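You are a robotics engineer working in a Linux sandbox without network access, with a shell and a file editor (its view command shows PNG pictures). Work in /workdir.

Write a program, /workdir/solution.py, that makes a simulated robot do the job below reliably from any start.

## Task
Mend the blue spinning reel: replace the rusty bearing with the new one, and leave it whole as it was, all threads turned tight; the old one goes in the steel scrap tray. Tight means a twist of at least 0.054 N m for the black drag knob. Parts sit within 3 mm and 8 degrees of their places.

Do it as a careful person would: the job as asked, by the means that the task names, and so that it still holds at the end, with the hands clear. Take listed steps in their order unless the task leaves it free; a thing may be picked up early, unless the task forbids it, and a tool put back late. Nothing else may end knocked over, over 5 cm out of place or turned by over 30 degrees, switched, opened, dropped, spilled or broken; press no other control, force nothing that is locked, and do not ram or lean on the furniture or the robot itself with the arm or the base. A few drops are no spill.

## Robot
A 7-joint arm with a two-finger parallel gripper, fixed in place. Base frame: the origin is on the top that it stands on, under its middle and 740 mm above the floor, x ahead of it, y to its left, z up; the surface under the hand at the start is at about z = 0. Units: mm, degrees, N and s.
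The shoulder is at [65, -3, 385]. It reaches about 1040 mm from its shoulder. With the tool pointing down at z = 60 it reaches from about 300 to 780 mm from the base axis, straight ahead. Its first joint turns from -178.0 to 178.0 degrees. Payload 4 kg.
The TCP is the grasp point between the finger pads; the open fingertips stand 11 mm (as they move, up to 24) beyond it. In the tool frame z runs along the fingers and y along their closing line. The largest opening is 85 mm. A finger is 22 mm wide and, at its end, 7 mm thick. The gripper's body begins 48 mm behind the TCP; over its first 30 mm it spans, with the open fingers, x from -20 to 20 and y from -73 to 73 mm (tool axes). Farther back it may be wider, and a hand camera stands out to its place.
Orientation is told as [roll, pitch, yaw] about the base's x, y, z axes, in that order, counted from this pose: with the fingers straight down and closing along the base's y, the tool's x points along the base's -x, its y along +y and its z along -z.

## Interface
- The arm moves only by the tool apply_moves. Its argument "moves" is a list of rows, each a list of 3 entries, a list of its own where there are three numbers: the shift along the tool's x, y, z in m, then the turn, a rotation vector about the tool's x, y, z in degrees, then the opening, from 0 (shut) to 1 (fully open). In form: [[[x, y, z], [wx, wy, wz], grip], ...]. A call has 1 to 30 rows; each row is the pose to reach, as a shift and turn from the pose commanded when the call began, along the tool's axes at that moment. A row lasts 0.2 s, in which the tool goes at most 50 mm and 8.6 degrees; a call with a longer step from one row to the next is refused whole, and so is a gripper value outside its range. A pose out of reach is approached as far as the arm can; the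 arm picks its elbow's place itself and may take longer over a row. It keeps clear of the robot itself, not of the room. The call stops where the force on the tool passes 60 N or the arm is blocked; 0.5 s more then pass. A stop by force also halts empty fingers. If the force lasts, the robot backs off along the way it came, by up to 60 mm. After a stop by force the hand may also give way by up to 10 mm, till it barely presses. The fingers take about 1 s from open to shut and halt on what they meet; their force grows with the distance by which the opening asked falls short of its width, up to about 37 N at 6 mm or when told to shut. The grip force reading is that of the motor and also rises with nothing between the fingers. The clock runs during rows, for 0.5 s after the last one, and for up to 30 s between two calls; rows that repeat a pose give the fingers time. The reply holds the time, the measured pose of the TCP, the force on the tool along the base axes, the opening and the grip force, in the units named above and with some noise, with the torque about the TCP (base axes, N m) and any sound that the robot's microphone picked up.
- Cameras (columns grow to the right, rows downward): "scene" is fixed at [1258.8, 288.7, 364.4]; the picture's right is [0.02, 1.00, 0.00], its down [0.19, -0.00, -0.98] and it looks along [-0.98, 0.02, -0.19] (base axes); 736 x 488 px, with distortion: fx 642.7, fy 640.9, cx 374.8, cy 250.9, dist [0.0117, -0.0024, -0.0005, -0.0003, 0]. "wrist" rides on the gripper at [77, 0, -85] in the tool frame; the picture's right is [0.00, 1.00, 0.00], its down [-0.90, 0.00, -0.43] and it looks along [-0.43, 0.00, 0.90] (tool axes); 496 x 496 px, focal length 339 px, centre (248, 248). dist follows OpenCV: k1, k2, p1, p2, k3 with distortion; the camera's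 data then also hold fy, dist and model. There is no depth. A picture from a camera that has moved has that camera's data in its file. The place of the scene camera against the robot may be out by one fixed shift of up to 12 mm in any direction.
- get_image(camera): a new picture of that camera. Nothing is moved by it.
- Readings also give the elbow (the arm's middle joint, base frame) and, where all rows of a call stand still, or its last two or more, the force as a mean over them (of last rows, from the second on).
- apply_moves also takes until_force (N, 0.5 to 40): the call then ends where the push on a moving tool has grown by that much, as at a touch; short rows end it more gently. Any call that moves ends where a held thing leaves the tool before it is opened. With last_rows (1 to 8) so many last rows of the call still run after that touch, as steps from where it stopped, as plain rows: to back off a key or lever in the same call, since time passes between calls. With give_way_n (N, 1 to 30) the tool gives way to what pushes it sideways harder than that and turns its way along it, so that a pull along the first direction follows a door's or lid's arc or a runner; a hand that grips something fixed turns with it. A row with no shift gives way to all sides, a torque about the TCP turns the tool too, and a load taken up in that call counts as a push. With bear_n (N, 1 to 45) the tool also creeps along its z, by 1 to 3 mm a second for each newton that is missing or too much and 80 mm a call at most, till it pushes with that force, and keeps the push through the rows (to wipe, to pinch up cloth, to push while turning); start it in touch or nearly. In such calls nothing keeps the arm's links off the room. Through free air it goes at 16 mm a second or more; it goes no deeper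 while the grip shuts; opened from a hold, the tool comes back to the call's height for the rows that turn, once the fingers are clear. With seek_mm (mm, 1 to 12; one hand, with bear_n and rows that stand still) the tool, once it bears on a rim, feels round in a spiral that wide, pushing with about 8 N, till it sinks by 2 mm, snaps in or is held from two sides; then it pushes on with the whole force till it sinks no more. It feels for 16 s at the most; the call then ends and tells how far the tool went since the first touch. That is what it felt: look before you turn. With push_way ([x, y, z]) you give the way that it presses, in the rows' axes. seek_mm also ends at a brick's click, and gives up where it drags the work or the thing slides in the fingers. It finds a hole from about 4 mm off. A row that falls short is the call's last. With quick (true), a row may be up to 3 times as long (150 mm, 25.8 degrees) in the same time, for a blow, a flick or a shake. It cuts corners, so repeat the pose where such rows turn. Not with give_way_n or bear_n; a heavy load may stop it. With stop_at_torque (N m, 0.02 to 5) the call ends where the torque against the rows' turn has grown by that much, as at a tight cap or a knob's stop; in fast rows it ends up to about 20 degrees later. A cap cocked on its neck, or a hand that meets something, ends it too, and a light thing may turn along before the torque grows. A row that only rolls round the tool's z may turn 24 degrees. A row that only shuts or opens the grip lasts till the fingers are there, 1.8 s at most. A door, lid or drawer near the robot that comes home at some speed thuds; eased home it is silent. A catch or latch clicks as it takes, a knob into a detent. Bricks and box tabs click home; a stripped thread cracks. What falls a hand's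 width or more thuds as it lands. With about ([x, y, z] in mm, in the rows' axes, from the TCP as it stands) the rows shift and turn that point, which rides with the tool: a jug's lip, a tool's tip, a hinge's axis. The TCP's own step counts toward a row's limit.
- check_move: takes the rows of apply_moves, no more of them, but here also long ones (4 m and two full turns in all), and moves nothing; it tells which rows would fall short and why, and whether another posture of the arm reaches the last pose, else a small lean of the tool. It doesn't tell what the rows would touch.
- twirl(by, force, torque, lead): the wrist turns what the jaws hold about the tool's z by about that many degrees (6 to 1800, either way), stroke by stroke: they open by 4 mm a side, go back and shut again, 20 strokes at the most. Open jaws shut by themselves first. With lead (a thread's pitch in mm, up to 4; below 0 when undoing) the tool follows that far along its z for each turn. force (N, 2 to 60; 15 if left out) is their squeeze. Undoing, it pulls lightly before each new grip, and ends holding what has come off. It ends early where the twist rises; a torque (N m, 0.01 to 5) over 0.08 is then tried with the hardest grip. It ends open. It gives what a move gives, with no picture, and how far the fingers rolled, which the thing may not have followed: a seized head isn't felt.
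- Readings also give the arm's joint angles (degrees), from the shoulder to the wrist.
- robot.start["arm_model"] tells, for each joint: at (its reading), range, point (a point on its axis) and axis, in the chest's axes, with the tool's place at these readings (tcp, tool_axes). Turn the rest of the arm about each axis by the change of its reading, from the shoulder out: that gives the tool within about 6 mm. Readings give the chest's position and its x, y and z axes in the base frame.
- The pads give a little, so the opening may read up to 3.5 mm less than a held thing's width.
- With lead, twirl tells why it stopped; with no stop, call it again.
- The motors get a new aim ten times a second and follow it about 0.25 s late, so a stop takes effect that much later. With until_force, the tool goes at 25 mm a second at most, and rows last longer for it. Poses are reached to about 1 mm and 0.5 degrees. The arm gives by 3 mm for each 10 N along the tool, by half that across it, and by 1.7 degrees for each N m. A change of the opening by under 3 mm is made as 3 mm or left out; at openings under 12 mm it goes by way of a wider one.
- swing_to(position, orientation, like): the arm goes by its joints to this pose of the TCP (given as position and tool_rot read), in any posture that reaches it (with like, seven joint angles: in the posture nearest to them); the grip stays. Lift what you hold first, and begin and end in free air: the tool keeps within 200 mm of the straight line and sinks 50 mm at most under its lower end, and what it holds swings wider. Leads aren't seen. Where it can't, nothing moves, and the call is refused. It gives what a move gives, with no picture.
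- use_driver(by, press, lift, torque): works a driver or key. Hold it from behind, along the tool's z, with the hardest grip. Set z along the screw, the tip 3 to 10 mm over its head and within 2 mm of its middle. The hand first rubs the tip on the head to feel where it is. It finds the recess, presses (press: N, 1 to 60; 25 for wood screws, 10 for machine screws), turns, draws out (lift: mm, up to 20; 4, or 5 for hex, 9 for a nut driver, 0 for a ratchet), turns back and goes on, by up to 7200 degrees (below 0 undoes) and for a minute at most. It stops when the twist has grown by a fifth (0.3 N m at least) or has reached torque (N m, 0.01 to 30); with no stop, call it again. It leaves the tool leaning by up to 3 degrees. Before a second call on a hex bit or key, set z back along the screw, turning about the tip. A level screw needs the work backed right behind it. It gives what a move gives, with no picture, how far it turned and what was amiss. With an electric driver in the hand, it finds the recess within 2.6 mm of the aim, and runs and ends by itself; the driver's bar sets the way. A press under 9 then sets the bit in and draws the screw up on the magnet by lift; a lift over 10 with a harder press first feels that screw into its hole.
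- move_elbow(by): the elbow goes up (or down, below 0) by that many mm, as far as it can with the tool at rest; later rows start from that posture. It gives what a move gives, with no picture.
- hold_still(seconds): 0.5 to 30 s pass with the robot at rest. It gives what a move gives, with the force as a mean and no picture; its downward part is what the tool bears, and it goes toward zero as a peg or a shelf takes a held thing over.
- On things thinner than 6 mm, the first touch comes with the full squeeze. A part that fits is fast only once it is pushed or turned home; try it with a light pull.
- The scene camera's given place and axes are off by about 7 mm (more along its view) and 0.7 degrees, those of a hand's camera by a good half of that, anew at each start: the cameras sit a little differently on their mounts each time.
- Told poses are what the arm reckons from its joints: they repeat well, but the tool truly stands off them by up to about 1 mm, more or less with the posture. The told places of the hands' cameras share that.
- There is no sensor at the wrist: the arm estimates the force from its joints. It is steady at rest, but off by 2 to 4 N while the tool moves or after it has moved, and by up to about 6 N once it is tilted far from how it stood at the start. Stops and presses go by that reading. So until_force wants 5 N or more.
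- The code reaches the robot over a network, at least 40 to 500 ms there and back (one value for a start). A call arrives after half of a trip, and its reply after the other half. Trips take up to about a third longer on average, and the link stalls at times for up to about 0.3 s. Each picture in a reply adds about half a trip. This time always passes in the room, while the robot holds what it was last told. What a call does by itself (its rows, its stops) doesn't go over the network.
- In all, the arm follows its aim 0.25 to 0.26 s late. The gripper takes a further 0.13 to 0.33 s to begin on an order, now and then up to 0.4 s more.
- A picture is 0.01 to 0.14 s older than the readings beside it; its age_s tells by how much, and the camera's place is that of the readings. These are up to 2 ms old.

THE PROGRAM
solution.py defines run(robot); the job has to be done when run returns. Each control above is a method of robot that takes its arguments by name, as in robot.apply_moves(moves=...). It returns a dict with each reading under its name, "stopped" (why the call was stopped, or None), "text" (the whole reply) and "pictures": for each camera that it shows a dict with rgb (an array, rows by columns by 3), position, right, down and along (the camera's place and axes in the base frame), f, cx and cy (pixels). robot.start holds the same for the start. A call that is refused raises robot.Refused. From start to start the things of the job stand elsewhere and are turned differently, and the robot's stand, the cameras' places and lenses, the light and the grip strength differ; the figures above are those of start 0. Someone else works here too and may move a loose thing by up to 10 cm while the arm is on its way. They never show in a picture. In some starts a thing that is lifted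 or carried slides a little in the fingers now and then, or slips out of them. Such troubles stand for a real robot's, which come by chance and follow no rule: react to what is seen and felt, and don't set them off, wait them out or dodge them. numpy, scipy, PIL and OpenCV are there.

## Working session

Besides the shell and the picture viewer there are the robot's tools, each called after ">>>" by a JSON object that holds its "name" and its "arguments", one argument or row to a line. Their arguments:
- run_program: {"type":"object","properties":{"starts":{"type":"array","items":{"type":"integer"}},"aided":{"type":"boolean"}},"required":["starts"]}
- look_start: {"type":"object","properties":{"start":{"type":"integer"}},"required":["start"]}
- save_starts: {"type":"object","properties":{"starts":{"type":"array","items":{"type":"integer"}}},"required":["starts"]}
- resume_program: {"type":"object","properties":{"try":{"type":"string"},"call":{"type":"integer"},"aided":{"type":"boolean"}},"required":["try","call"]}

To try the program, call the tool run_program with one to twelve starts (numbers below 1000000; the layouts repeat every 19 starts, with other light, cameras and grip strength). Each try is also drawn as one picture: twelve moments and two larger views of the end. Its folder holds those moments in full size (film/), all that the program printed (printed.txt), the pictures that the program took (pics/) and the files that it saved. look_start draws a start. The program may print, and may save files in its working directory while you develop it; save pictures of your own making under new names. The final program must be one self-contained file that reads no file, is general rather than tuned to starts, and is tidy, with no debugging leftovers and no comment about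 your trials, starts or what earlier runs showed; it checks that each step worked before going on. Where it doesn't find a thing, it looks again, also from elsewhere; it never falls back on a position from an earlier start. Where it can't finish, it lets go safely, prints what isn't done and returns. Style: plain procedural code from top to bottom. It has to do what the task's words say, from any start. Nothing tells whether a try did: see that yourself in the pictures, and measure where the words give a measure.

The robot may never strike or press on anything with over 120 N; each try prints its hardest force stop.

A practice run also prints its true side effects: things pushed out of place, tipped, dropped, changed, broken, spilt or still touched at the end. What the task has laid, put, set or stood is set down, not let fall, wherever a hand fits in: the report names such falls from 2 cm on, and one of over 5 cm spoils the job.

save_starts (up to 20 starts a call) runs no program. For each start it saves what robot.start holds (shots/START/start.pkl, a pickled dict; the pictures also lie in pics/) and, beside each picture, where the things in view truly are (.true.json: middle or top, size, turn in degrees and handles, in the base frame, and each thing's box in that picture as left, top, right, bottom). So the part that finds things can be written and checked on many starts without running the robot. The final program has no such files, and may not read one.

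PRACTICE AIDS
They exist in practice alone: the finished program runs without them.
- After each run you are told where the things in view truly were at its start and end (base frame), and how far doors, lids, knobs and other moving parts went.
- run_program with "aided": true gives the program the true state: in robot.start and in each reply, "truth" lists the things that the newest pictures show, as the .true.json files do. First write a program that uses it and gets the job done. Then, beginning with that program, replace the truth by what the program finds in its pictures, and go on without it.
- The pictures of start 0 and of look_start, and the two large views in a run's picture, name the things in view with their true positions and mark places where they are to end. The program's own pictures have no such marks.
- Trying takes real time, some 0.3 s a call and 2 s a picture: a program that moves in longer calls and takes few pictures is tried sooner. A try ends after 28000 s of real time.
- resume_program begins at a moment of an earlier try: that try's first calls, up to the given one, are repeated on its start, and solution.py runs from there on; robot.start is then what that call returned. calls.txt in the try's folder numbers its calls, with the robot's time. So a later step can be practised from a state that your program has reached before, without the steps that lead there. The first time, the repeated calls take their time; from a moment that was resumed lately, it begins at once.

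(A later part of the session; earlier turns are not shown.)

```bash
cd /workdir && cat src/e_task.py
```

```text
# ---------------------------------------------------------------- handling parts

def close_on(name, underside, width=None, square=True):
    """Shut the fingers on a part whose underside is at a height, and check that they hold it."""
    width = PARTS[name]["width"] if width is None else width
    found = set_grip(0)
    if abs(found - width) > (2.5 if square else 4.0):
        set_grip(max(found + 12, PARTS[name]["opening"]))
        raise Setback(f"the fingers closed to {found} mm and missed the {name}")
    S.held = SimpleNamespace(name=name, width=found, drop=S.position[2] - underside, square=square,
                             lean=S.lean, slide=0.0, bite=3.0, hold=PARTS[name]["hold"], offset=np.zeros(3))
    S.places.pop(name, None)
    S.turned[name] = S.turned.get(name, 0.0) - S.yaw


def let_go():
    name, width = S.held.name, S.held.width
    S.held = None
    S.turned[name] += S.yaw
    S.parked_at[name] = S.yaw
    set_grip(max(width + 11, PARTS[name]["opening"] - 4))


def lower(position, early, late):
    """Come down along the fingers to a touch that is due between early mm before and late mm past a position."""
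    way = hand_axes(S.yaw, S.lean)[:, 2]
    for _ in range(3):
        if feel((position - S.aim) @ way - early, 8.0) < 1:
            break
    else:
        return False
    for _ in range(3):
        if feel((position - S.aim) @ way + late, 5.5, 1.5) == 0 or (position - S.position) @ way < 1.5:
            break
    return True


def reach_down(position):
    """Bring the open fingers down along their axis to a position; tells whether nothing was in the way."""
    way = hand_axes(S.yaw, S.lean)[:, 2]
    return any(feel((position - S.aim) @ way, 7.0) < 2 for _ in range(2))


def plan_grip(name, lie):
    """A hand pose to take a loose part; it is a square one, if there is room for that."""
    part = PARTS[name]
    hold, width, opening = part["hold"], part["width"], part["opening"]
    all_round = np.arange(0, 360, 10)
    if not lie.tilt:
        if name == "drag knob":
            choices = [fin_direction(lie.pictures[-1], lie.face) + np.array([0, 180])]
        else:                                                # as it was set down, so that it goes back as it was
            choices = [[S.parked_at[name]], all_round] if name in S.parked_at else [all_round]
        for yaws in choices:
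            pose = choose_pose(lie.face + (hold - part["face"]) * UP, width, opening, yaws, skip=(name,))
            if pose and pose.room > 3:
                return SimpleNamespace(**vars(pose), hold=hold, width=width, opening=opening, square=True)
    if name == "drag knob":                                  # by its rim, since the fin is badly placed
        hold, width, opening = 3.5, 35.0, 47.0
    pose = choose_pose(lie.face + (hold - part["face"]) * lie.axes[:, 2], width, opening,
                       (lie.toward, lie.toward + 180) if lie.tilt else all_round, range(-35, 36, 5), (3, 1.5),
                       (0, -3, 3, -6, 6), (name,), (lambda yaw: slope_along(lie, yaw)) if lie.tilt else None)
    if pose is None:
        raise Setback(f"there is no room to grip the {name}")
    return SimpleNamespace(**vars(pose), hold=hold, width=width, opening=opening, square=False)


def slope_along(lie, yaw):
    """The lean of a hand at a yaw that stands square to a part's face."""
    return lie.tilt * np.cos(np.radians(yaw - lie.toward))


def pick_up(name):
    """Find a loose part and take hold of it; it may not sit square in the fingers."""
    part = PARTS[name]
    lie = find_part(name)
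    if lie is None:
        raise GiveUp(f"the {name} was not found")
    grip = plan_grip(name, lie)
    dbg("grasp", name, grip)  #D
    way = hand_axes(grip.yaw, grip.lean)[:, 2]
    to_grip = (grip.hold - part["face"]) * lie.axes[:, 2] + grip.offset
    travel_over(lie.face + to_grip, grip.yaw, grip.lean)
    set_grip(grip.opening + 6)
    move(lie.face + to_grip - 55 * way)

    picture = snap()
    _, face = fit_face([picture], name, lie.face, 5, axes=lie.axes)
    if not is_part([picture, lie.pictures[-1]], name, face, lie.axes):
        raise Setback(f"the {name} is no longer where it was")
    if name == "drag knob" and grip.square:
        move(S.aim, S.yaw + wrap(fin_direction(picture, face) - S.yaw, 180))
    set_grip(grip.opening)
    move(face + to_grip - 35 * way)
    if not reach_down(face + to_grip):
        S.tray_is_stale = True
        raise Setback(f"the fingers met something beside the {name}")
    close_on(name, face[2] - part["face"], grip.width, grip.square)
    vars(S.held).update(lean=grip.lean - slope_along(lie, grip.yaw), slide=grip.slide, bite=grip.bite, hold=grip.hold)
    move(S.aim - 25 * way, step=8)


def free_spot():
    """A place on the board for the held part, near the shaft and apart from other things, with a hand pose."""
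    held, part = S.held, PARTS[S.held.name]
    offsets = grid(220, 10).reshape(-1, 2)
    spots = at_height(S.board, BOARD_TOP) + offsets @ (heading(S.board[2]), heading(S.board[2] + 90))
    spots = spots[outside(spots, placed(box(BOARD_HALF), S.board)) < -part["radius"] - 6]
    cost = np.linalg.norm(spots[:, :2] - S.reel[:2], axis=1)
    tray = [] if S.tray is None else [placed((*box(TRAY_HALF), TRAY_TOP), S.tray)]
    gaps = [(shape, 48 if held.name == "spool" or shape[6] > 50 else 30) for shape in tray + part_shapes() + S.blocked]
    gaps += [(shape, 14 if held.square else 60) for shape in reel_shapes()] + [(placed(STAND, S.reel), 14)]
    for shape, wanted in gaps:
        gap = outside(spots, shape) - part["radius"]
        cost += 5 * np.maximum(wanted - gap, 0) + 1e4 * (gap < 8)
    cost += 60 * (outside(spots, placed(LEAFLET_SHAPES[0], S.reel)) < 75)
    yaws, leans = S.yaw + np.arange(-180, 180, 15), (0,) if held.square else range(-25, 26, 5)
    best = None
    for index in np.argsort(cost)[:150]:
        if cost[index] > 1e4 or (best and cost[index] > best[0]):
            break
        pose = choose_pose(spots[index] + part["hold"] * UP, part["width"], part["opening"], yaws)
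        if pose is None or pose.room < 6:                    # it could not be picked up squarely from there
            continue
        point = spots[index] + held.hold * UP
        if not held.square:
            point += 2 * UP
            pose = choose_pose(point, held.width, held.width + 14, yaws, leans, (held.bite,), (held.slide,),
                               lean_wanted=lambda yaw: held.lean)
        if pose and (not best or cost[index] + 3 * pose.cost < best[0]):
            best = (cost[index] + 3 * pose.cost, spots[index], point + pose.offset, pose)
    if best is None:
        raise GiveUp(f"there is no room on the board for the {held.name}")
    return best[1:]


def put_down():
    """Set the held part down on a free place of the board."""
    name, radius = S.held.name, PARTS[S.held.name]["radius"]
    for _ in range(6):
        spot, position, pose = free_spot()
        dbg("spot", name, spot, pose)  #D
        travel_over(position + 30 * heading(pose.yaw) * (name == "spool"), pose.yaw, pose.lean)
        picture = snap()
        colours, seen, points = flat_view(picture, spot, radius + 20, 1.0)
        seen &= (outside(points, (*spot[:2], 0, 0, 0, radius + 14)) < 0) & ~hidden(picture, points, obstacles())
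        seen &= (outside(points, placed(box(BOARD_HALF), S.board)) < -7) & (outside(points, placed(STAND, S.reel)) > 8)
        taken = (tint(colours, "mat") < 0.2) & seen & (colours.min(axis=-1) > 0)
        dbg("  taken", taken.sum(), seen.sum())  #D
        if taken.sum() < 50:
            way = hand_axes(pose.yaw, pose.lean)[:, 2]
            travel_over(position, pose.yaw, pose.lean)
            move(position - 55 * way, step=25)
            if lower(position, 7 if S.held.square else 12, 8):
                let_go()
                S.places[name] = S.last_seen[name] = spot
                withdraw()
                return
        S.blocked.append((*spot[:2], 0, 0, 0, radius + 10, 60))
        S.tray_is_stale = True
    raise Setback(f"no free place was found for the {name}")


def fetch(name):
    """Pick a loose part up so that it sits square in the fingers, by way of a free place if need be."""
    for _ in range(4):
        pick_up(name)
        if S.held.square:
            return
        put_down()
    raise Setback(f"the {name} could not be gripped squarely")


def grip_position():
    """Where the TCP stands to grip the top part on the shaft."""
    part = PARTS[top_part()]
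    return at_height(S.reel, part["seat"] + S.rise + part["hold"] - 3 + tip_reach(part["width"]))


def grip_top_part(yaw):
    """Bring the open fingers down round the top part on the shaft, and shut them."""
    name, position = top_part(), grip_position()
    travel_over(position, yaw, 0.0)
    set_grip(PARTS[name]["opening"])
    move(at_height(position, max(position[2] + 14, SHAFT_TOP + 32)))
    if not reach_down(position):
        raise Setback(f"the fingers met something beside the {name}")
    close_on(name, PARTS[name]["seat"] + S.rise)


def lift_off_shaft():
    """Draw the held part up off the shaft; tells whether it came."""
    for _ in range(3):
        if feel(S.aim[2] - S.held.drop - SHAFT_TOP - 6, 7.0) < 1:
            S.stack.pop()
            S.rise = 0.0
            return True
    return False


def turn_strokes():
    """The yaws between which the hand turns the knob, half a turn apart."""
    middle = bearing_of(at_height(S.reel, 0) - S.shoulder) + 180
    return middle - 90, middle + 90


def grip_fin():
    """Look at the knob on the shaft and take hold of its fin."""
    low, high = turn_strokes()
    picture = find_shaft(S.yaw if low <= S.yaw <= high else low + 90)
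    fin = fin_direction(picture, top_face())
    grip_top_part(low + (fin - low) % 180)


def regrip_fin(yaw):
    """Open wider than the fin is long, turn the empty hand by half a turn to yaw, and grip again."""
    S.held = None
    set_grip(46)
    raise_elbow()
    if glide(grip_position(), yaw, 0.0, turn=13):
        raise Setback("the hand met something while it turned back")
    close_on("drag knob", PARTS["drag knob"]["seat"] + S.rise)


def turn_knob(yaw, turn, press=0.0, **options):
    """Turn the held knob about the shaft to a yaw, following its thread; tells whether it was stopped."""
    start, z = S.yaw, S.position[2] - press
    shaft = S.aim + S.aim_axes @ S.held.offset
    yaws = np.linspace(start, yaw, int(np.ceil(abs(yaw - start) / turn)) + 2)[1:]
    way = [[*at_height(shaft - hand_axes(a) @ S.held.offset, z + THREAD_PITCH * (a - start) / 360), a, 0.0] for a in yaws]
    stopped = follow(np.array(way), **options)
    S.rise = float(np.clip(S.rise + THREAD_PITCH * (S.yaw - start) / 360, 0, THREAD_LENGTH))
    return stopped


def knob_is_free():
    """Pull lightly: a knob that is on its thread holds the hand back."""
    before = S.position[2]
    glide(at_height(S.aim, before + 2.6))
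    dbg("pull", S.position[2] - before, S.reply["contact_force"], S.rise)  #D
    return S.position[2] - before > 0.8


def unscrew_knob():
    grip_fin()
    low, high = turn_strokes()
    for _ in range(20):
        if turn_knob(high, 13):
            raise Setback("the drag knob does not turn")
        if S.rise > THREAD_LENGTH - 1 and knob_is_free() and lift_off_shaft():
            return
        regrip_fin(low)
    raise GiveUp("the drag knob does not come off")


def take_off(name):
    """Take the top part off the shaft, and hold it."""
    if name == "drag knob":
        unscrew_knob()
        return
    find_shaft(working_yaw())
    grip_top_part(working_yaw())
    if not lift_off_shaft():
        raise Setback(f"the {name} does not come off the shaft")


def bring_over_shaft(name, yaw):
    """Hold a part just over the tip of the shaft, with its bore in line."""
    for patience in (1.5, 2.5, 6.0):
        fetch(name)
        offset = offset_in_hand(find_shaft(yaw()))
        if offset is not None and np.linalg.norm(offset) < patience:
            position = at_height(S.reel - offset, SHAFT_TOP + S.held.drop + 7)
            move(at_height(position, S.aim[2]))
            move(position, step=15)
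            S.held.offset = S.aim_axes.T @ offset
            return
        S.held.square = False
        put_down()
    raise Setback(f"the {name} does not sit square in the fingers")


def put_on(name):
    """Slide a loose part down the shaft to its seat, and let go of it."""
    def yaw():
        as_it_was = unwound(at_height(S.reel, 0), -S.turned[name])
        return as_it_was if name == "spool" and abs(wrist_angle(at_height(S.reel, 0), as_it_was)) < 140 else working_yaw()

    bring_over_shaft(name, yaw)
    S.stack.append(name)
    seated = PARTS[name]["seat"] + S.held.drop
    feel(16, 5.5, 1.5)
    for _ in range(3):
        if S.position[2] < SHAFT_TOP + S.held.drop - 5:
            feel(S.position[2] - seated - 3, 6.0)
            feel(min(9, S.position[2] - seated + 5), 5.5, 1.5)
        if S.position[2] < seated + 2.5:
            break
        if not send([(S.aim, S.aim_axes)] * 3, bear_n=8, seek_mm=5):
            take_in(S.reply, as_aim=True)
            S.aim[2] -= 0.3 * S.reply["contact_force"][2]
            glide(at_height(S.aim, S.position[2]))
    dbg("seated", name, S.position[2] - seated)  #D
    if S.position[2] > seated + 8 and lift_off_shaft():
        raise Setback(f"the {name} does not go down the shaft")
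    let_go()
    withdraw()


def is_tight(slack):
    """Turn on by single degrees: a knob that is home answers with a twist well over the slack reading."""
    for _ in range(3):
        twist = take_in(S.robot.hold_still(seconds=0.5))["torque"][2] - max(slack, 0.0)
        dbg("twist", S.yaw, twist, slack, S.reply["width"], S.rise)  #D
        if twist > TIGHT_TWIST:
            print(f"The drag knob is tight: {twist:.2f} N m.")
            return True
        glide(S.aim, S.yaw - 1.5, turn=0.75)
    return False


def start_knob():
    """Set the knob on the shaft and turn it till its thread has caught."""
    low, high = turn_strokes()
    bring_over_shaft("drag knob", lambda: high + 15)
    if feel(13, 5.5, 1.0) == 0:
        raise Setback("the drag knob did not meet the shaft")
    dbg("knob touch", S.position[2] - S.held.drop)  #D
    S.stack.append("drag knob")
    S.rise = THREAD_LENGTH
    turn_knob(low - 15, 7.5, press=1.5)
    if knob_is_free() and lift_off_shaft():
        raise Setback("the thread of the drag knob did not catch")


def tighten_knob():
    if not S.held:
        grip_fin()
    low, high = turn_strokes()
    slack = S.reply["torque"][2]
    for _ in range(18):
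        if S.yaw < low + 1:
            regrip_fin(S.yaw + 180)
            slack = S.reply["torque"][2]
        if turn_knob(low, 13 if S.rise > 1.2 else 4, stop_at_torque=TIGHT_TWIST) and is_tight(slack):
            S.rise = 0.0
            let_go()
            withdraw()
            return
    if knob_is_free():
        lift_off_shaft()
    raise Setback("the drag knob does not come tight")


def put_in_tray():
    """Set the held rusty bearing down on the floor of the tray."""
    held = S.held
    find_tray()
    poses = []
    for u, v in itertools.product((0, -12, 12), (0, -9, 9)):
        point = at_height(placed((u, v, 0), S.tray), TRAY_FLOOR + 7)
        pose = choose_pose(point, held.width, held.width + 11, S.yaw + np.arange(-180, 180, 15), range(-30, 31, 5),
                           (held.bite,), (held.slide,), lean_wanted=lambda yaw: held.lean)
        if pose:
            poses.append((pose.cost + 0.3 * np.hypot(u, v), point + pose.offset - 2.5 * UP, pose))
    if not poses:
        raise Setback("there is no room for the hand over the scrap tray")
    _, position, pose = min(poses, key=lambda option: option[0])
    dbg("tray pose", position, pose)  #D
    travel_over(position, pose.yaw, pose.lean)
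    move(position - 75 * hand_axes(pose.yaw, pose.lean)[:, 2], step=25)
    score, tray = fit_tray(snap(), S.tray, 30)
    dbg("tray near", score, tray)  #D
    if score < 0.4 or np.linalg.norm(tray[:2] - S.tray[:2]) > 14 or not lower(position, 9, 14):
        raise Setback("the scrap tray is no longer where it was")
    let_go()
    S.last_seen[held.name] = at_height(S.position, TRAY_FLOOR)
    withdraw()


# ---------------------------------------------------------------- the steps of the job

def survey():
    find_board()
    calibrate_camera()
    find_tray()
    if find_part("new bearing") is None:
        raise GiveUp("the new bearing was not found")


def look_on_shaft(name):
    """See whether a part is on the shaft and how far over its seat, and keep both; tells whether it is."""
    rise = height_on_shaft(name)
    S.stack = [other for other in S.stack if other != name] + [name] * (rise is not None)
    S.rise = max(0.0, rise or 0.0)
    return rise is not None


def remove(name):
    """Take a part off the reel and park it."""
    if name in S.stack:
        take_off(name)
    if S.held:
        put_down()
    elif find_part(name) is None:
        raise GiveUp(f"the {name} is lost")


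def scrap(name):
    """Bring the rusty bearing into the tray, and see that it lies there."""
    if name in S.stack:
        take_off(name)
    if not S.held:
        pick_up(name)
    put_in_tray()
    check_scrap(name)


def check_scrap(name):
    if find_part(name) is None:
        raise GiveUp(f"the {name} is lost")
    find_tray()
    if outside(S.places[name], placed(box(TRAY_HALF), S.tray)) > -5:
        raise Setback(f"the {name} lies outside the scrap tray")


def fit(name):
    """Put a part on the shaft, and see that it is on its seat."""
    if S.held:
        put_down()
    if name not in S.stack:
        put_on(name)
    if not look_on_shaft(name):
        raise Setback(f"the {name} is not on the shaft")
    if S.rise > 2.5:
        take_off(name)
        raise Setback(f"the {name} was not on its seat")
    S.rise = 0.0


def screw_on(name):
    """Put the knob on, turn it tight, and see that it is down on the spool."""
    if S.held:
        put_down()
    if name not in S.stack:
        start_knob()
    tighten_knob()
    if not look_on_shaft(name):
        raise Setback("the drag knob is not on the shaft")
    if S.rise > 2.5:
        unscrew_knob()
        raise Setback("the drag knob was tight but not down on the spool")


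def attempt(step, *parts):
    """Do a step; after a setback, draw back and begin it anew."""
    for _ in range(7):
        try:
            if S.lost:
                look_on_shaft(S.lost)
                S.lost = None
            if S.tray_is_stale and not S.held:
                S.tray_is_stale, S.blocked = False, []
                find_tray()
            step(*parts)
            return
        except Setback as setback:
            print(f"{setback}; trying again")
            draw_back()
    raise GiveUp("too many attempts failed")


def draw_back():
    """Go up and away; the knob is let go of if it is on its thread."""
    try:
        if S.held and S.held.name in S.stack:
            let_go()
        elif not S.held and S.reply["width"] < 20:
            set_grip(30)
        withdraw()
    except Setback as setback:
        print(setback)


def leave():
    """Set down what is still in the hand, and take the hand clear of everything."""
    for _ in range(3):
        try:
            draw_back()
            if S.held:
                put_down()
            move(within_reach(at_height(S.aim, max(S.aim[2], 330))), lean=0.0)
            return
        except (Setback, GiveUp, S.robot.Refused) as reason:
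            print(reason)
    if S.held:
        feel(S.aim[2], 6.0)
        let_go()
        draw_back()


def run(robot):
    model = robot.start["arm_model"]
    joints = np.array(model["point"]) + robot.start["chest position"]
    S.__dict__.clear()
    S.__dict__.update(
        robot=robot, grip=1.0, held=None, yaw=0.0, camera_error=np.zeros(6),
        shoulder=at_height(joints[0], joints[1][2]),
        links=np.linalg.norm(np.diff([*joints[1::2], robot.start["position"]], axis=0), axis=1),
        board=None, reel=None, tray=None, tray_is_stale=False, blocked=[], places={}, last_seen={}, turned={},
        parked_at={}, stack=["rusty bearing", "click gear", "spool", "drag knob"], rise=0.0, lost=None)
    take_in(robot.start, as_aim=True)
    S.yaw = bearing_of(S.position - S.shoulder) + 180 + model["at"][6]
    take_in(robot.start, as_aim=True)

    steps = [("find the reel, the tray and the new bearing", survey),
             ("take off the drag knob", remove, "drag knob"),
             ("take off the spool", remove, "spool"),
             ("take off the click gear", remove, "click gear"),
             ("put the rusty bearing in the scrap tray", scrap, "rusty bearing"),
             ("fit the new bearing", fit, "new bearing"),
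             ("fit the click gear", fit, "click gear"),
             ("fit the spool", fit, "spool"),
             ("screw the drag knob tight", screw_on, "drag knob")]
    for index, (words, step, *parts) in enumerate(steps):
        dbg("=====", words)  #D
        try:
            attempt(step, *parts)
        except (GiveUp, robot.Refused) as reason:
            print(f"Stopped: {reason}. Not done: {'; '.join(step[0] for step in steps[index:])}.")
            break
    else:
        print("The reel is mended.")
    leave()
```

```bash
cd /workdir && cat src/c_motion.py src/dev.py build.sh
```

```text
# ---------------------------------------------------------------- the hand and what is in its way

def hand_axes(yaw, lean=0.0):
    """Tool axes for fingers that point down; a positive lean tips them toward the camera's side."""
    return Rotation.from_euler("ZY", [yaw, lean], degrees=True).as_matrix() @ np.diag([-1.0, 1.0, -1.0])


def tip_reach(width):
    """How far the fingertips stand beyond the TCP at an opening."""
    return float(np.interp(width, [20, 38, 50, 60, 72, 85], [24.4, 23.1, 21.3, 19.3, 15.8, 11.0]))


def hand_points(opening, tip):
    """Points on the undersides of the hand, in tool axes."""
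    half = opening / 2
    plates = [(-11, 11, half - 6, half + 7, tip), (-11, 11, half, half + 14, tip - 7),
              (-20, 20, 0, half + 32, tip - 42), (-20, 20, 0, 73, -48), (-38, 38, 0, 40, -95),
              (-56, -30, 0, 20, -83), (64, 102, 0, 26, -76), (0, 80, 0, 46, -143)]
    return np.array([(x, side * y, z) for x0, x1, y0, y1, z in plates for side in (-1, 1)
                     for x in np.linspace(x0, x1, 5) for y in np.linspace(y0, y1, 4)])


def reel_shapes():
    return [placed(shape, S.reel) for shape in REEL_SHAPES]


def part_shapes(skip=()):
    return [(*place[:2], 0, 0, 0, PARTS[name]["radius"], place[2] + PARTS[name]["height"])
            for name, place in S.places.items() if name not in skip]


def tray_walls():
    if S.tray is None:
        return []
    length, width = TRAY_HALF
    walls = [(side * (length - 2), 0, 0, 0, width - 3, 3, TRAY_TOP + 6) for side in (-1, 1)]
    walls += [(0, side * (width - 2), 0, length - 3, 0, 3, TRAY_TOP + 6) for side in (-1, 1)]
    return [placed(wall, S.tray) for wall in walls]


def obstacles(skip=()):
    leaflet = [placed(shape, S.reel) for shape in LEAFLET_SHAPES]
    return reel_shapes() + leaflet + tray_walls() + part_shapes(skip) + S.blocked


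def supports():
    """The flat tops that a part may lie on, the highest first."""
    tray = [] if S.tray is None else [placed((*box(TRAY_HALF, -3, 8), TRAY_FLOOR), S.tray)]
    return [placed(STAND, S.reel), *tray, placed((*box(BOARD_HALF), BOARD_TOP), S.board), (*disc(5000), 0.0)]


def reachable(position, axes):
    """Whether the arm, with its elbow up, is long enough for a pose and need not bend its wrist too far."""
    upper_arm, forearm, hand = S.links
    to_wrist = position - hand * axes[:, 2] - S.shoulder
    distance = np.linalg.norm(to_wrist)
    if not 300 < distance < upper_arm + forearm - 9:
        return False
    droop = np.arccos((distance ** 2 + forearm ** 2 - upper_arm ** 2) / (2 * distance * forearm))
    slope = np.arcsin(to_wrist[2] / distance) - droop
    return (np.cos(slope) * heading(bearing_of(to_wrist)) + np.sin(slope) * UP) @ axes[:, 2] > np.cos(np.radians(111))


def travel_height():
    return TRAVEL_Z + (22 if S.held and S.held.name == "spool" else 0)


def over(position, axes):
    """Where the hand's axis through a position meets the height of travel."""
    return position + axes[:, 2] * (travel_height() - position[2]) / axes[2, 2]


def clearance(position, axes, points, shapes):
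    """The hand's least distance from the shapes as it comes down along its axis to a pose."""
    hand = position + points @ axes.T
    least = 50.0
    for top in supports():
        low = hand[:, 2] < top[6] + 0.7
        if low.any():
            least = min(least, outside(hand[low], top).min() * 4)
    way = hand - np.arange(0, 161, 40)[:, None, None] * axes[:, 2]
    for shape in shapes:
        least = min(least, np.maximum(outside(way, shape), way[..., 2] - shape[6]).min())
    return least


def wrist_angle(position, yaw):
    """How far a yaw at a position is from the middle of the wrist's range."""
    return wrap(yaw - bearing_of(position - S.shoulder) - 180)


def unwound(position, yaw):
    """The same yaw, counted so that turning to it stays within the wrist's range."""
    return bearing_of(position - S.shoulder) + 180 + wrist_angle(position, yaw)


def choose_pose(point, width, opening, yaws, leans=(0,), bites=(3,), slides=(0,), skip=(), lean_wanted=None):
    """The best clear hand pose with point between the pads, bite deep and slide off their middle."""
    tip = tip_reach(width)
    points, shapes = hand_points(opening, tip), obstacles(skip)
    options = []
    for yaw, lean, bite, slide in itertools.product(yaws, leans, bites, slides):
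        turn = abs(unwound(point, yaw) - S.yaw)
        off = 0.7 * abs(lean - lean_wanted(yaw)) if lean_wanted else abs(lean) + 30 * (lean != 0)
        if abs(wrist_angle(point, yaw)) < 145:
            options.append((off + 3 * abs(slide) + 8 * (3 - bite) + 0.04 * turn, yaw, lean, bite, slide))
    best, best_cost = None, np.inf
    for cost, yaw, lean, bite, slide in sorted(options):
        if cost >= best_cost:
            break
        axes = hand_axes(yaw, lean)
        offset = -axes @ (slide, 0, tip - bite)
        if not (reachable(point + offset, axes) and reachable(over(point + offset, axes), axes)):
            continue
        room = clearance(point + offset, axes, points, shapes)
        cost += 2 * max(0, 15 - room) + 8 * max(0, 5 - room)
        if room > 0 and cost < best_cost:
            best_cost = cost
            best = SimpleNamespace(offset=offset, yaw=yaw, lean=lean, slide=slide, bite=bite, room=room, cost=cost)
    return best


# ---------------------------------------------------------------- moving

def take_in(reply, as_aim=False):
    """Keep a reply's readings; after a stop, the pose that it tells is the commanded one."""
    S.reply = reply
    S.position = np.array(reply["position"], float)
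    S.axes = Rotation.from_euler("xyz", reply["tool_rot"], degrees=True).as_matrix() @ hand_axes(0)
    if as_aim or reply["stopped"]:
        S.aim, S.aim_axes = S.position.copy(), S.axes
        S.yaw += wrap(bearing_of(S.axes[:, 1]) - 90 - S.yaw)
        S.lean = float(np.degrees(np.arcsin(S.axes[2, 0])))
    if S.held and S.grip == 0 and reply["width"] < S.held.width - 3:
        S.lost, S.held = S.held.name, None
        S.last_seen[S.lost] = at_height(S.position, BOARD_TOP)
        raise Setback(f"the {S.lost} slipped out of the fingers")
    return reply


def send(poses, **options):
    """One call through a list of (position, axes); tells whether it was stopped."""
    rows, turn = [], np.zeros(3)
    for position, axes in poses:
        before, turn = turn, Rotation.from_matrix(S.aim_axes.T @ axes).as_rotvec(degrees=True)
        if np.linalg.norm(turn - before) > 180:              # keep counting on past half a turn
            turn *= 1 - 360 / np.linalg.norm(turn)
        rows.append([(S.aim_axes.T @ (position - S.aim) / 1000).tolist(), turn.tolist(), S.grip])
    reply = S.robot.apply_moves(moves=rows, **options)
    S.aim, S.aim_axes = poses[-1]
    return bool(take_in(reply)["stopped"])


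def follow(way, **options):
    """Go through rows of x, y, z, yaw and lean; tells whether it was stopped."""
    for first in range(0, len(way), 30):
        rows = way[first:first + 30]
        S.yaw, S.lean = rows[-1][3:]
        if send([(row[:3], hand_axes(*row[3:])) for row in rows], **options):
            return True
    return False


def glide(position, yaw=None, lean=None, step=35.0, turn=7.5, **options):
    """Go straight to a pose by step mm and turn degrees a row; tells whether it was stopped."""
    start = np.array([*S.aim, S.yaw, S.lean])
    end = np.array([*position, S.yaw if yaw is None else yaw, S.lean if lean is None else lean])
    count = int(np.ceil(max(np.linalg.norm((end - start)[:3]) / step, np.linalg.norm((end - start)[3:]) / turn, 1)))
    return follow(np.linspace(start, end, count + 1)[1:], **options)


def move(position, yaw=None, lean=None, step=35.0):
    """Go to a pose through free air, and make sure that the hand is there."""
    yaw, lean = S.yaw if yaw is None else yaw, S.lean if lean is None else lean
    for _ in range(3):
        if glide(position, yaw, lean, step):
            raise Setback("the hand met something on its way")
        miss = np.linalg.norm(S.position - position)
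        askew = Rotation.from_matrix(S.axes.T @ hand_axes(yaw, lean)).magnitude()
        if miss < 1.4 and askew < np.radians(0.6):
            return
        take_in(S.reply, as_aim=True)
    if miss > 4 or askew > np.radians(2):
        raise Setback("the arm does not reach its aim")


def feel(distance, force=6.0, step=4.0):
    """Go along the fingers till a touch; tells how much of the distance is left."""
    way = hand_axes(S.yaw, S.lean)[:, 2]
    start, end = S.position, S.aim + distance * way
    stopped = glide(end, step=step, until_force=force)
    return abs(distance) - abs((S.position - start) @ way) if stopped else 0.0


def set_grip(opening):
    S.grip = opening / 85
    send([(S.aim, S.aim_axes)])
    return S.reply["width"]


def withdraw():
    """Back out along the fingers till the hand and what it holds are over everything."""
    if S.aim[2] < travel_height() - 3:
        move(over(S.aim, hand_axes(S.yaw, S.lean)), step=25)


def raise_elbow():
    """The elbow wanders sideways as the hand turns to and fro; bring it back up."""
    if abs(S.reply["joint angles"][2]) > 55:
        take_in(S.robot.move_elbow(by=250), as_aim=True)


def within_reach(position, lean_axes=hand_axes(0)):
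    """The position, drawn in toward the robot as far as the arm needs."""
    inward = -heading(bearing_of(position - S.shoulder))
    for shift in range(0, 400, 5):
        if reachable(position + shift * inward, lean_axes):
            return position + shift * inward
    return position


def travel(position, yaw, lean=0.0):
    """Go over everything to a pose that is itself over everything."""
    withdraw()
    raise_elbow()
    if abs(S.lean) > 2:
        move(within_reach(S.aim), lean=0.0)
    move(within_reach(position) if lean else position, unwound(position, yaw), 0.0)
    if lean:
        move(position, lean=lean)


def travel_over(position, yaw, lean):
    """Go to where the hand can come down along its own axis to a position."""
    travel(over(position, hand_axes(yaw, lean)), yaw, lean)


def unwind_arm(near):
    """Bring the arm into its plain posture, elbow up and wrist mid-range, high over a place."""
    yaw = unwound(near, bearing_of(near - S.shoulder) + 180)
    high = within_reach(at_height(near, 420))
    move(within_reach(at_height(S.aim, max(S.aim[2], 400))), lean=0.0)
    try:
        reply = S.robot.swing_to(position=high.tolist(), orientation=[0.0, 0.0, wrap(yaw)],
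                                 like=[yaw - 180, 30.0, 0.0, 70.0, 0.0, 80.0, 0.0])
        S.yaw = yaw
        take_in(reply, as_aim=True)
    except S.robot.Refused:
        move(S.aim, unwound(S.aim, yaw))
    move(high, yaw, 0.0)



# ======== development wrapper
import pickle as _pk, time as _tm, traceback as _tb
np.set_printoptions(suppress=True, precision=2, linewidth=220)
_LOG = open('log.txt', 'w'); _N = [0]; _T0 = _tm.time(); _T = {}
def _f(x):
    if isinstance(x, (float, np.floating)): return '%.2f' % x
    if isinstance(x, SimpleNamespace): return ' '.join(f'{k}={_f(v)}' for k, v in vars(x).items())
    return str(x)
import builtins as _b
def dbg(*a): _b.print(*[_f(x) for x in a], file=_LOG, flush=True)
def print(*a): dbg('PRINT', *a); _b.print(*a)
def keep(p):
    _N[0] += 1
    d = {k: v for k, v in p.items() if k not in ('rgb', 'clear')}
    d.update(rgb=cv2.imencode('.png', p['rgb'])[1], clear=cv2.imencode('.png', p['clear'])[1], tcp=S.position, axes=S.axes, held=vars(S.held) if S.held else None, truth=_T.get('t'), reel=None if S.reel is None else S.reel.copy(), board=S.board, tray=S.tray, places=dict(S.places))
    _pk.dump(d, open('p%03d.pkl' % _N[0], 'wb'))
    dbg('PIC', _N[0], ' | '.join('%s %s t%s y%s' % (t['name'].split()[-1] if 'bear' not in t['name'] and 'spool' not in t['name'] else t['name'].split()[0], t['centre'], t['tilt'], t['yaw']) for t in _T.get('t') or [] if 'centre' in t and not t['name'].startswith(('reel s', 'spinning'))).replace('.0', ''))
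class _Wrap:
    def __init__(s, r): s.r = r; s.start = r.start; s.Refused = r.Refused
    def __getattr__(s, n):
        def call(**k):
            try: r = getattr(s.r, n)(**k)
            except s.r.Refused as e: dbg('REFUSED', n, e); raise
            _T['t'] = r.get('truth')
            if n != 'get_image':
                o = {a: b for a, b in k.items() if a != 'moves'}
                dbg('   .', n[:5], len(k.get('moves', [])), o or '', r['time'], '(%d)' % (_tm.time() - _T0), r['position'], r['tool_rot'], 'F', r['contact_force'], 'Tz', r['torque'][2], 'w', r['width'], 'j', [round(r['joint angles'][i]) for i in (0, 2, 6)])
                std = ('time','position','tool_rot','contact_force','torque','width','grip_force','joint angles','elbow','chest','joints allow','mean force')
                ex = [l for l in r['text'].split('\n') if not l.startswith(std)]
                if ex: dbg('     >>', ' | '.join(ex).replace("the force on the tool changed by as much as was asked; the commanded pose now lies on the row's line, as far along as the tool got", 'touch')[:300])
            return r
        return call
_run = run
def run(robot):
    t = _tm.process_time(); t1 = _tm.time()
    try: _run(_Wrap(robot))
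    except Exception: dbg(_tb.format_exc()); raise
    finally: dbg('CPU', _tm.process_time() - t, 'wall', _tm.time() - t1)
#!/bin/bash
cd /workdir
if [ "$1" = final ]; then cat src/[a-e]_*.py | grep -v '#D$' > solution.py; else cat src/[a-e]_*.py src/dev.py $2 > solution.py; fi
python3 -c "import ast;ast.parse(open('solution.py').read())"
```

```bash
cd /workdir && for s in 0 3 9; do echo "=== $s"; grep -v -E "^   \.|touch$" runs/014_start$s/log.txt | awk '/===== screw/{f=1} f' | cut -c1-260 | head -40; done
```

```text
=== 0
===== screw the drag knob tight
PIC 48 new [406, 315, 133] t0 y90 | spool [406, 316, 148] t0 y45 | knob [499, 240, 22] t0 y88 | rusty [573, 437, 22] t0 y105 | reel [368, 305, 94] t0 y45 | tray [573, 435, 24] t0 y-73
  likely drag knob 0.60 [499.31 241.65  19.  ]
PIC 49 new [406, 315, 133] t0 y90 | spool [406, 316, 148] t0 y45 | knob [499, 240, 22] t0 y88 | rusty [573, 437, 22] t0 y105 | reel [368, 305, 94] t0 y45 | tray [573, 435, 24] t0 y-73
  lie drag knob 0.56 0.68 [499.31 241.15  19.  ] [499.3 241.2  19. ] 0 0
  is_part drag knob [499.3 241.2  19. ] [0. 0. 1.] [0.18 0.27] [0.56 0.65]
PIC 50 new [406, 315, 133] t0 y90 | spool [406, 316, 148] t0 y45 | knob [499, 240, 22] t0 y88 | rusty [573, 437, 22] t0 y105 | tray [573, 435, 24] t0 y-73 | reel [368, 305, 94] t0 y45
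  likely drag knob 0.68 [499.36 241.97  19.  ]
PIC 51 new [406, 315, 133] t0 y90 | spool [406, 316, 148] t0 y45 | knob [499, 240, 22] t0 y88 | rusty [573, 437, 22] t0 y105 | reel [368, 305, 94] t0 y45 | tray [573, 435, 24] t0 y-73
  lie drag knob 0.60 0.72 [499.02 241.15  17.  ] [499.55 241.41  19.  ] 0 0
  is_part drag knob [499.55 241.41  19.  ] [0. 0. 1.] [0.19 0.25] [0.61 0.68]
PIC 52 new [406, 315, 133] t0 y90 | spool [406, 316, 148] t0 y45 | knob [499, 240, 22] t0 y88 | reel [368, 305, 94] t0 y45 | tray [573, 435, 24] t0 y-73
PIC 53 new [406, 315, 133] t0 y90 | spool [406, 316, 148] t0 y45 | knob [499, 240, 22] t0 y88 | rusty [573, 437, 22] t0 y105 | reel [368, 305, 94] t0 y45 | tray [573, 435, 24] t0 y-73
  likely drag knob 0.59 [498.91 241.35  19.  ]
PIC 54 new [406, 315, 133] t0 y90 | spool [406, 316, 148] t0 y45 | knob [499, 240, 22] t0 y88 | reel [368, 305, 94] t0 y45 | tray [573, 435, 24] t0 y-73
  likely drag knob 0.60 [494.21 239.71  19.  ]
PIC 55 new [406, 315, 133] t0 y90 | spool [406, 316, 148] t0 y45 | knob [499, 240, 22] t0 y88 | reel [368, 305, 94] t0 y45
PIC 56 new [406, 315, 133] t0 y90 | spool [406, 316, 148] t0 y45 | knob [499, 240, 22] t0 y88 | reel [368, 305, 94] t0 y45 | tray [573, 435, 24] t0 y-73
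PIC 57 new [406, 315, 133] t0 y90 | spool [406, 316, 148] t0 y45 | knob [499, 240, 22] t0 y88 | rusty [573, 437, 22] t0 y105 | tray [573, 435, 24] t0 y-73 | reel [368, 305, 94] t0 y45
PIC 58 new [406, 315, 133] t0 y90 | spool [406, 316, 148] t0 y45 | knob [499, 240, 22] t0 y88 | reel [368, 305, 94] t0 y45
PIC 59 new [406, 315, 133] t0 y90 | spool [406, 316, 148] t0 y45 | knob [499, 240, 22] t0 y88 | reel [368, 305, 94] t0 y45 | tray [573, 435, 24] t0 y-73
  likely drag knob 0.59 [497.8  240.49  19.  ]
PIC 60 new [406, 315, 133] t0 y90 | spool [406, 316, 148] t0 y45 | knob [499, 240, 22] t0 y88 | rusty [573, 437, 22] t0 y105 | reel [368, 305, 94] t0 y45 | tray [573, 435, 24] t0 y-73
PIC 61 new [406, 315, 133] t0 y90 | spool [406, 316, 148] t0 y45 | knob [499, 240, 22] t0 y88 | reel [368, 305, 94] t0 y45 | tray [573, 435, 24] t0 y-73
  likely drag knob 0.58 [498.66 240.75  19.  ]
PIC 62 new [406, 315, 133] t0 y90 | spool [406, 316, 148] t0 y45 | knob [499, 240, 22] t0 y88 | reel [368, 305, 94] t0 y45
PIC 63 new [406, 315, 133] t0 y90 | spool [406, 316, 148] t0 y45 | knob [499, 240, 22] t0 y88 | reel [368, 305, 94] t0 y45
PIC 64 new [406, 315, 133] t0 y90 | spool [406, 316, 148] t0 y45 | knob [499, 240, 22] t0 y88 | reel [368, 305, 94] t0 y45 | tray [573, 435, 24] t0 y-73
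PIC 65 new [406, 315, 133] t0 y90 | spool [406, 316, 148] t0 y45 | knob [499, 240, 22] t0 y88 | rusty [573, 437, 22] t0 y105 | tray [573, 435, 24] t0 y-73 | reel [368, 305, 94] t0 y45
  likely drag knob 0.49 [552.37 490.21  19.  ]
PIC 66 new [406, 315, 133] t0 y90 | spool [406, 316, 148] t0 y45 | knob [499, 240, 22] t0 y88 | rusty [573, 437, 22] t0 y105 | tray [573, 435, 24] t0 y-73 | reel [368, 305, 94] t0 y45
  lie drag knob 0.33 0.45 [548.06 488.3   19.  ] [548.35 488.56  20.5 ] 0 0
  is_part drag knob [548.35 488.56  20.5 ] [0. 0. 1.] [0.18 0.11] [0.51 0.25]
PIC 67 new [406, 315, 133] t0 y90 | spool [406, 316, 148] t0 y45 | knob [499, 240, 22] t0 y88 | reel [368, 305, 94] t0 y45
PRINT Stopped: the drag knob was not found. Not done: screw the drag knob tight.
CPU 26.47 wall 967.57
=== 3
===== screw the drag knob tight
PIC 48 new [619, 103, 133] t0 y29 | spool [619, 103, 148] t0 y45 | knob [658, -9, 22] t0 y55 | rusty [766, 47, 22] t15 y45 | reel [581, 93, 94] t0 y45 | tray [770, 39, 21] t15 y-141
  likely drag knob 0.63 [657.89 -10.35  19.  ]
PIC 49 new [619, 103, 133] t0 y29 | spool [619, 103, 148] t0 y45 | knob [658, -9, 22] t0 y55 | rusty [766, 47, 22] t15 y45 | reel [581, 93, 94] t0 y45 | tray [770, 39, 21] t15 y-141
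  lie drag knob 0.60 0.72 [658.74 -10.63  23.  ] [658.98 -11.05  24.5 ] 0 0
  is_part drag knob [658.98 -11.05  24.5 ] [0. 0. 1.] [0.23 0.25] [0.53 0.7 ]
PIC 50 new [619, 103, 133] t0 y29 | spool [619, 103, 148] t0 y45 | knob [658, -9, 22] t0 y55 | reel [581, 93, 94] t0 y45 | tray [770, 39, 21] t15 y-141
PIC 51 new [619, 103, 133] t0 y29 | spool [619, 103, 148] t0 y45 | knob [658, -9, 22] t0 y55 | reel [581, 93, 94] t0 y45 | tray [770, 39, 21] t15 y-141
PIC 52 new [619, 103, 133] t0 y29 | spool [619, 103, 148] t0 y45 | knob [658, -9, 22] t0 y55 | rusty [766, 47, 22] t15 y45 | reel [581, 93, 94] t0 y45 | tray [770, 39, 21] t15 y-141
  likely drag knob 0.62 [657.52  -9.18  19.  ]
PIC 53 new [619, 103, 133] t0 y29 | spool [619, 103, 148] t0 y45 | knob [658, -9, 22] t0 y55 | rusty [766, 47, 22] t15 y45 | reel [581, 93, 94] t0 y45 | tray [770, 39, 21] t15 y-141
  lie drag knob 0.62 0.74 [658.03  -9.18  19.  ] [658.06  -9.25  19.  ] 0 0
  is_part drag knob [658.06  -9.25  19.  ] [0. 0. 1.] [0.22 0.33] [0.58 0.7 ]
PIC 54 new [619, 103, 133] t0 y29 | spool [619, 103, 148] t0 y45 | knob [658, -9, 22] t0 y55 | reel [581, 93, 94] t0 y45 | tray [770, 39, 21] t15 y-141
  likely drag knob 0.61 [658.21 -10.12  19.  ]
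PIC 55 new [619, 103, 133] t0 y29 | spool [619, 103, 148] t0 y45 | knob [658, -9, 22] t0 y55 | reel [581, 93, 94] t0 y45 | tray [770, 39, 21] t15 y-141
PIC 56 new [619, 103, 133] t0 y29 | spool [619, 103, 148] t0 y45 | knob [658, -9, 22] t0 y55 | reel [581, 93, 94] t0 y45 | tray [770, 39, 21] t15 y-141
PIC 57 new [619, 103, 133] t0 y29 | spool [619, 103, 148] t0 y45 | knob [658, -9, 22] t0 y55 | reel [581, 93, 94] t0 y45 | tray [770, 39, 21] t15 y-141
PIC 58 new [619, 103, 133] t0 y29 | spool [619, 103, 148] t0 y45 | knob [658, -9, 22] t0 y55 | reel [581, 93, 94] t0 y45 | tray [770, 39, 21] t15 y-141
PIC 59 new [619, 103, 133] t0 y29 | spool [619, 103, 148] t0 y45 | knob [658, -9, 22] t0 y55 | rusty [766, 47, 22] t15 y45 | tray [770, 39, 21] t15 y-141 | reel [581, 93, 94] t0 y45
PIC 60 new [619, 103, 133] t0 y29 | spool [619, 103, 148] t0 y45 | knob [658, -9, 22] t0 y55 | rusty [766, 47, 22] t15 y45 | reel [581, 93, 94] t0 y45 | tray [770, 39, 21] t15 y-141
  likely drag knob 0.47 [539.11  42.86  19.  ]
PIC 61 new [619, 103, 133] t0 y29 | spool [619, 103, 148] t0 y45 | knob [658, -9, 22] t0 y55 | rusty [766, 47, 22] t15 y45 | reel [581, 93, 94] t0 y45 | tray [770, 39, 21] t15 y-141
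  lie drag knob 0.30 0.42 [536.59  32.25  -1.  ] [537.29  33.67   5.  ] 0 0
  is_part drag knob [537.29  33.67   5.  ] [0. 0. 1.] [0.18 0.04] [0.49 0.15]
PIC 62 new [619, 103, 133] t0 y29 | spool [619, 103, 148] t0 y45 | knob [658, -9, 22] t0 y55 | rusty [766, 47, 22] t15 y45 | tray [770, 39, 21] t15 y-141 | reel [581, 93, 94] t0 y45
  likely drag knob 0.63 [657.93  -8.57  19.  ]
PIC 63 new [619, 103, 133] t0 y29 | spool [619, 103, 148] t0 y45 | knob [658, -9, 22] t0 y55 | reel [581, 93, 94] t0 y45 | tray [770, 39, 21] t15 y-141
  likely drag knob 0.61 [658.97  -9.43  19.  ]
  likely drag knob 0.45 [735.57   2.54  19.  ]
PIC 64 new [619, 103, 133] t0 y29 | spool [619, 103, 148] t0 y45 | knob [658, -9, 22] t0 y55 | rusty [766, 47, 22] t15 y45 | tray [770, 39, 21] t15 y-141 | reel [581, 93, 94] t0 y45
  lie drag knob 0.34 0.46 [741.3    5.32   9.  ] [740.67   4.86  10.5 ] 0 0
  is_part drag knob [740.67   4.86  10.5 ] [0. 0. 1.] [0.22 0.04] [0.47 0.4 ]
PIC 65 new [619, 103, 133] t0 y29 | spool [619, 103, 148] t0 y45 | knob [658, -9, 22] t0 y55 | rusty [766, 47, 22] t15 y45 | reel [581, 93, 94] t0 y45 | tray [770, 39, 21] t15 y-141
  likely drag knob 0.67 [650.58  -6.14  19.  ]
PIC 66 new [619, 103, 133] t0 y29 | spool [619, 103, 148] t0 y45 | knob [658, -9, 22] t0 y55 | reel [581, 93, 94] t0 y45 | tray [770, 39, 21] t15 y-141
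PIC 67 new [619, 103, 133] t0 y29 | spool [619, 103, 148] t0 y45 | knob [658, -9, 22] t0 y55 | rusty [766, 47, 22] t15 y45 | reel [581, 93, 94] t0 y45 | tray [770, 39, 21] t15 y-141
PIC 68 new [619, 103, 133] t0 y29 | spool [619, 103, 148] t0 y45 | knob [658, -9, 22] t0 y55 | reel [581, 93, 94] t0 y45
PRINT Stopped: the drag knob was not found. Not done: screw the drag knob tight.
CPU 29.06 wall 958.70
=== 9
===== screw the drag knob tight
PIC 53 new [584, 138, 133] t0 y-81 | spool [584, 139, 148] t0 y45 | knob [623, 22, 22] t0 y60 | reel [546, 129, 94] t0 y45 | tray [804, 221, 23] t16 y146
  likely drag knob 0.60 [623.52  21.81  19.  ]
PIC 54 new [584, 138, 133] t0 y-81 | spool [584, 139, 148] t0 y45 | knob [623, 22, 22] t0 y60 | rusty [822, 239, 14] t16 y-29 | reel [546, 129, 94] t0 y45 | tray [804, 221, 23] t16 y146
  lie drag knob 0.57 0.69 [623.62  21.57  21.  ] [623.54  21.78  19.  ] 0 0
  is_part drag knob [623.54  21.78  19.  ] [0. 0. 1.] [0.27 0.3 ] [0.49 0.6 ]
PIC 55 new [584, 138, 133] t0 y-81 | spool [584, 139, 148] t0 y45 | knob [623, 22, 22] t0 y60 | rusty [822, 239, 14] t16 y-29 | tray [804, 221, 23] t16 y146 | reel [546, 129, 94] t0 y45
PIC 56 new [584, 138, 133] t0 y-81 | spool [584, 139, 148] t0 y45 | knob [623, 22, 22] t0 y60 | reel [546, 129, 94] t0 y45 | tray [804, 221, 23] t16 y146
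  likely drag knob 0.53 [774.84 259.57  19.  ]
PIC 57 new [584, 138, 133] t0 y-81 | spool [584, 139, 148] t0 y45 | knob [623, 22, 22] t0 y60 | rusty [822, 239, 14] t16 y-29 | tray [804, 221, 23] t16 y146 | reel [546, 129, 94] t0 y45
  lie drag knob 0.31 0.43 [765.92 258.94  41.  ] [766.12 258.47  42.5 ] 0 0
  is_part drag knob [766.12 258.47  42.5 ] [0. 0. 1.] [0.15 0.16] [ 0.64 -0.01]
PIC 58 new [584, 138, 133] t0 y-81 | spool [584, 139, 148] t0 y45 | knob [623, 22, 22] t0 y60 | rusty [822, 239, 14] t16 y-29 | reel [546, 129, 94] t0 y45 | tray [804, 221, 23] t16 y146
  likely drag knob 0.56 [623.71  21.83  19.  ]
PIC 59 new [584, 138, 133] t0 y-81 | spool [584, 139, 148] t0 y45 | knob [623, 22, 22] t0 y60 | rusty [822, 239, 14] t16 y-29 | reel [546, 129, 94] t0 y45 | tray [804, 221, 23] t16 y146
  lie drag knob 0.57 0.69 [623.69  21.75  21.  ] [623.51  21.88  19.  ] 0 0
  is_part drag knob [623.51  21.88  19.  ] [0. 0. 1.] [0.23 0.29] [0.5  0.65]
PIC 60 new [584, 138, 133] t0 y-81 | spool [584, 139, 148] t0 y45 | knob [623, 22, 22] t0 y60 | reel [546, 129, 94] t0 y45 | tray [804, 221, 23] t16 y146
  likely drag knob 0.59 [623.38  21.65  19.  ]
PIC 61 new [584, 138, 133] t0 y-81 | spool [584, 139, 148] t0 y45 | knob [623, 22, 22] t0 y60 | reel [546, 129, 94] t0 y45
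PIC 62 new [584, 138, 133] t0 y-81 | spool [584, 139, 148] t0 y45 | knob [623, 22, 22] t0 y60 | reel [546, 129, 94] t0 y45 | tray [804, 221, 23] t16 y146
PIC 63 new [584, 138, 133] t0 y-81 | spool [584, 139, 148] t0 y45 | knob [623, 22, 22] t0 y60 | tray [804, 221, 23] t16 y146 | reel [546, 129, 94] t0 y45
PIC 64 new [584, 138, 133] t0 y-81 | spool [584, 139, 148] t0 y45 | knob [623, 22, 22] t0 y60 | reel [546, 129, 94] t0 y45
PIC 65 new [584, 138, 133] t0 y-81 | spool [584, 139, 148] t0 y45 | knob [623, 22, 22] t0 y60 | reel [546, 129, 94] t0 y45 | tray [804, 221, 23] t16 y146
  likely drag knob 0.72 [622.36  22.21  19.  ]
PIC 66 new [584, 138, 133] t0 y-81 | spool [584, 139, 148] t0 y45 | knob [623, 22, 22] t0 y60 | rusty [822, 239, 14] t16 y-29 | reel [546, 129, 94] t0 y45 | tray [804, 221, 23] t16 y146
  likely drag knob 0.54 [511.3  153.59  19.  ]
PIC 67 new [584, 138, 133] t0 y-81 | spool [584, 139, 148] t0 y45 | knob [623, 22, 22] t0 y60 | rusty [822, 239, 14] t16 y-29 | reel [546, 129, 94] t0 y45 | tray [804, 221, 23] t16 y146
  lie drag knob 0.36 0.48 [508.2  148.46   5.  ] [508.27 148.29   5.  ] 0 0
  is_part drag knob [508.27 148.29   5.  ] [0. 0. 1.] [0.17 0.03] [0.64 0.43]
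PIC 68 new [584, 138, 133] t0 y-81 | spool [584, 139, 148] t0 y45 | knob [623, 22, 22] t0 y60 | rusty [822, 239, 14] t16 y-29 | reel [546, 129, 94] t0 y45 | tray [804, 221, 23] t16 y146
  likely drag knob 0.57 [623.28  21.94  19.  ]
PIC 69 new [584, 138, 133] t0 y-81 | spool [584, 139, 148] t0 y45 | knob [623, 22, 22] t0 y60 | rusty [822, 239, 14] t16 y-29 | reel [546, 129, 94] t0 y45 | tray [804, 221, 23] t16 y146
  likely drag knob 0.59 [623.24  21.88  19.  ]
PIC 70 new [584, 138, 133] t0 y-81 | spool [584, 139, 148] t0 y45 | knob [623, 22, 22] t0 y60 | reel [546, 129, 94] t0 y45 | tray [804, 221, 23] t16 y146
  likely drag knob 0.56 [615.1  25.2  19. ]
PIC 71 new [584, 138, 133] t0 y-81 | spool [584, 139, 148] t0 y45 | knob [623, 22, 22] t0 y60 | reel [546, 129, 94] t0 y45 | tray [804, 221, 23] t16 y146
PIC 72 new [584, 138, 133] t0 y-81 | spool [584, 139, 148] t0 y45 | knob [623, 22, 22] t0 y60 | rusty [822, 239, 14] t16 y-29 | tray [804, 221, 23] t16 y146 | reel [546, 129, 94] t0 y45
PIC 73 new [584, 138, 133] t0 y-81 | spool [584, 139, 148] t0 y45 | knob [623, 22, 22] t0 y60 | reel [546, 129, 94] t0 y45
PRINT Stopped: the drag knob was not found. Not done: screw the drag knob tight.
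```

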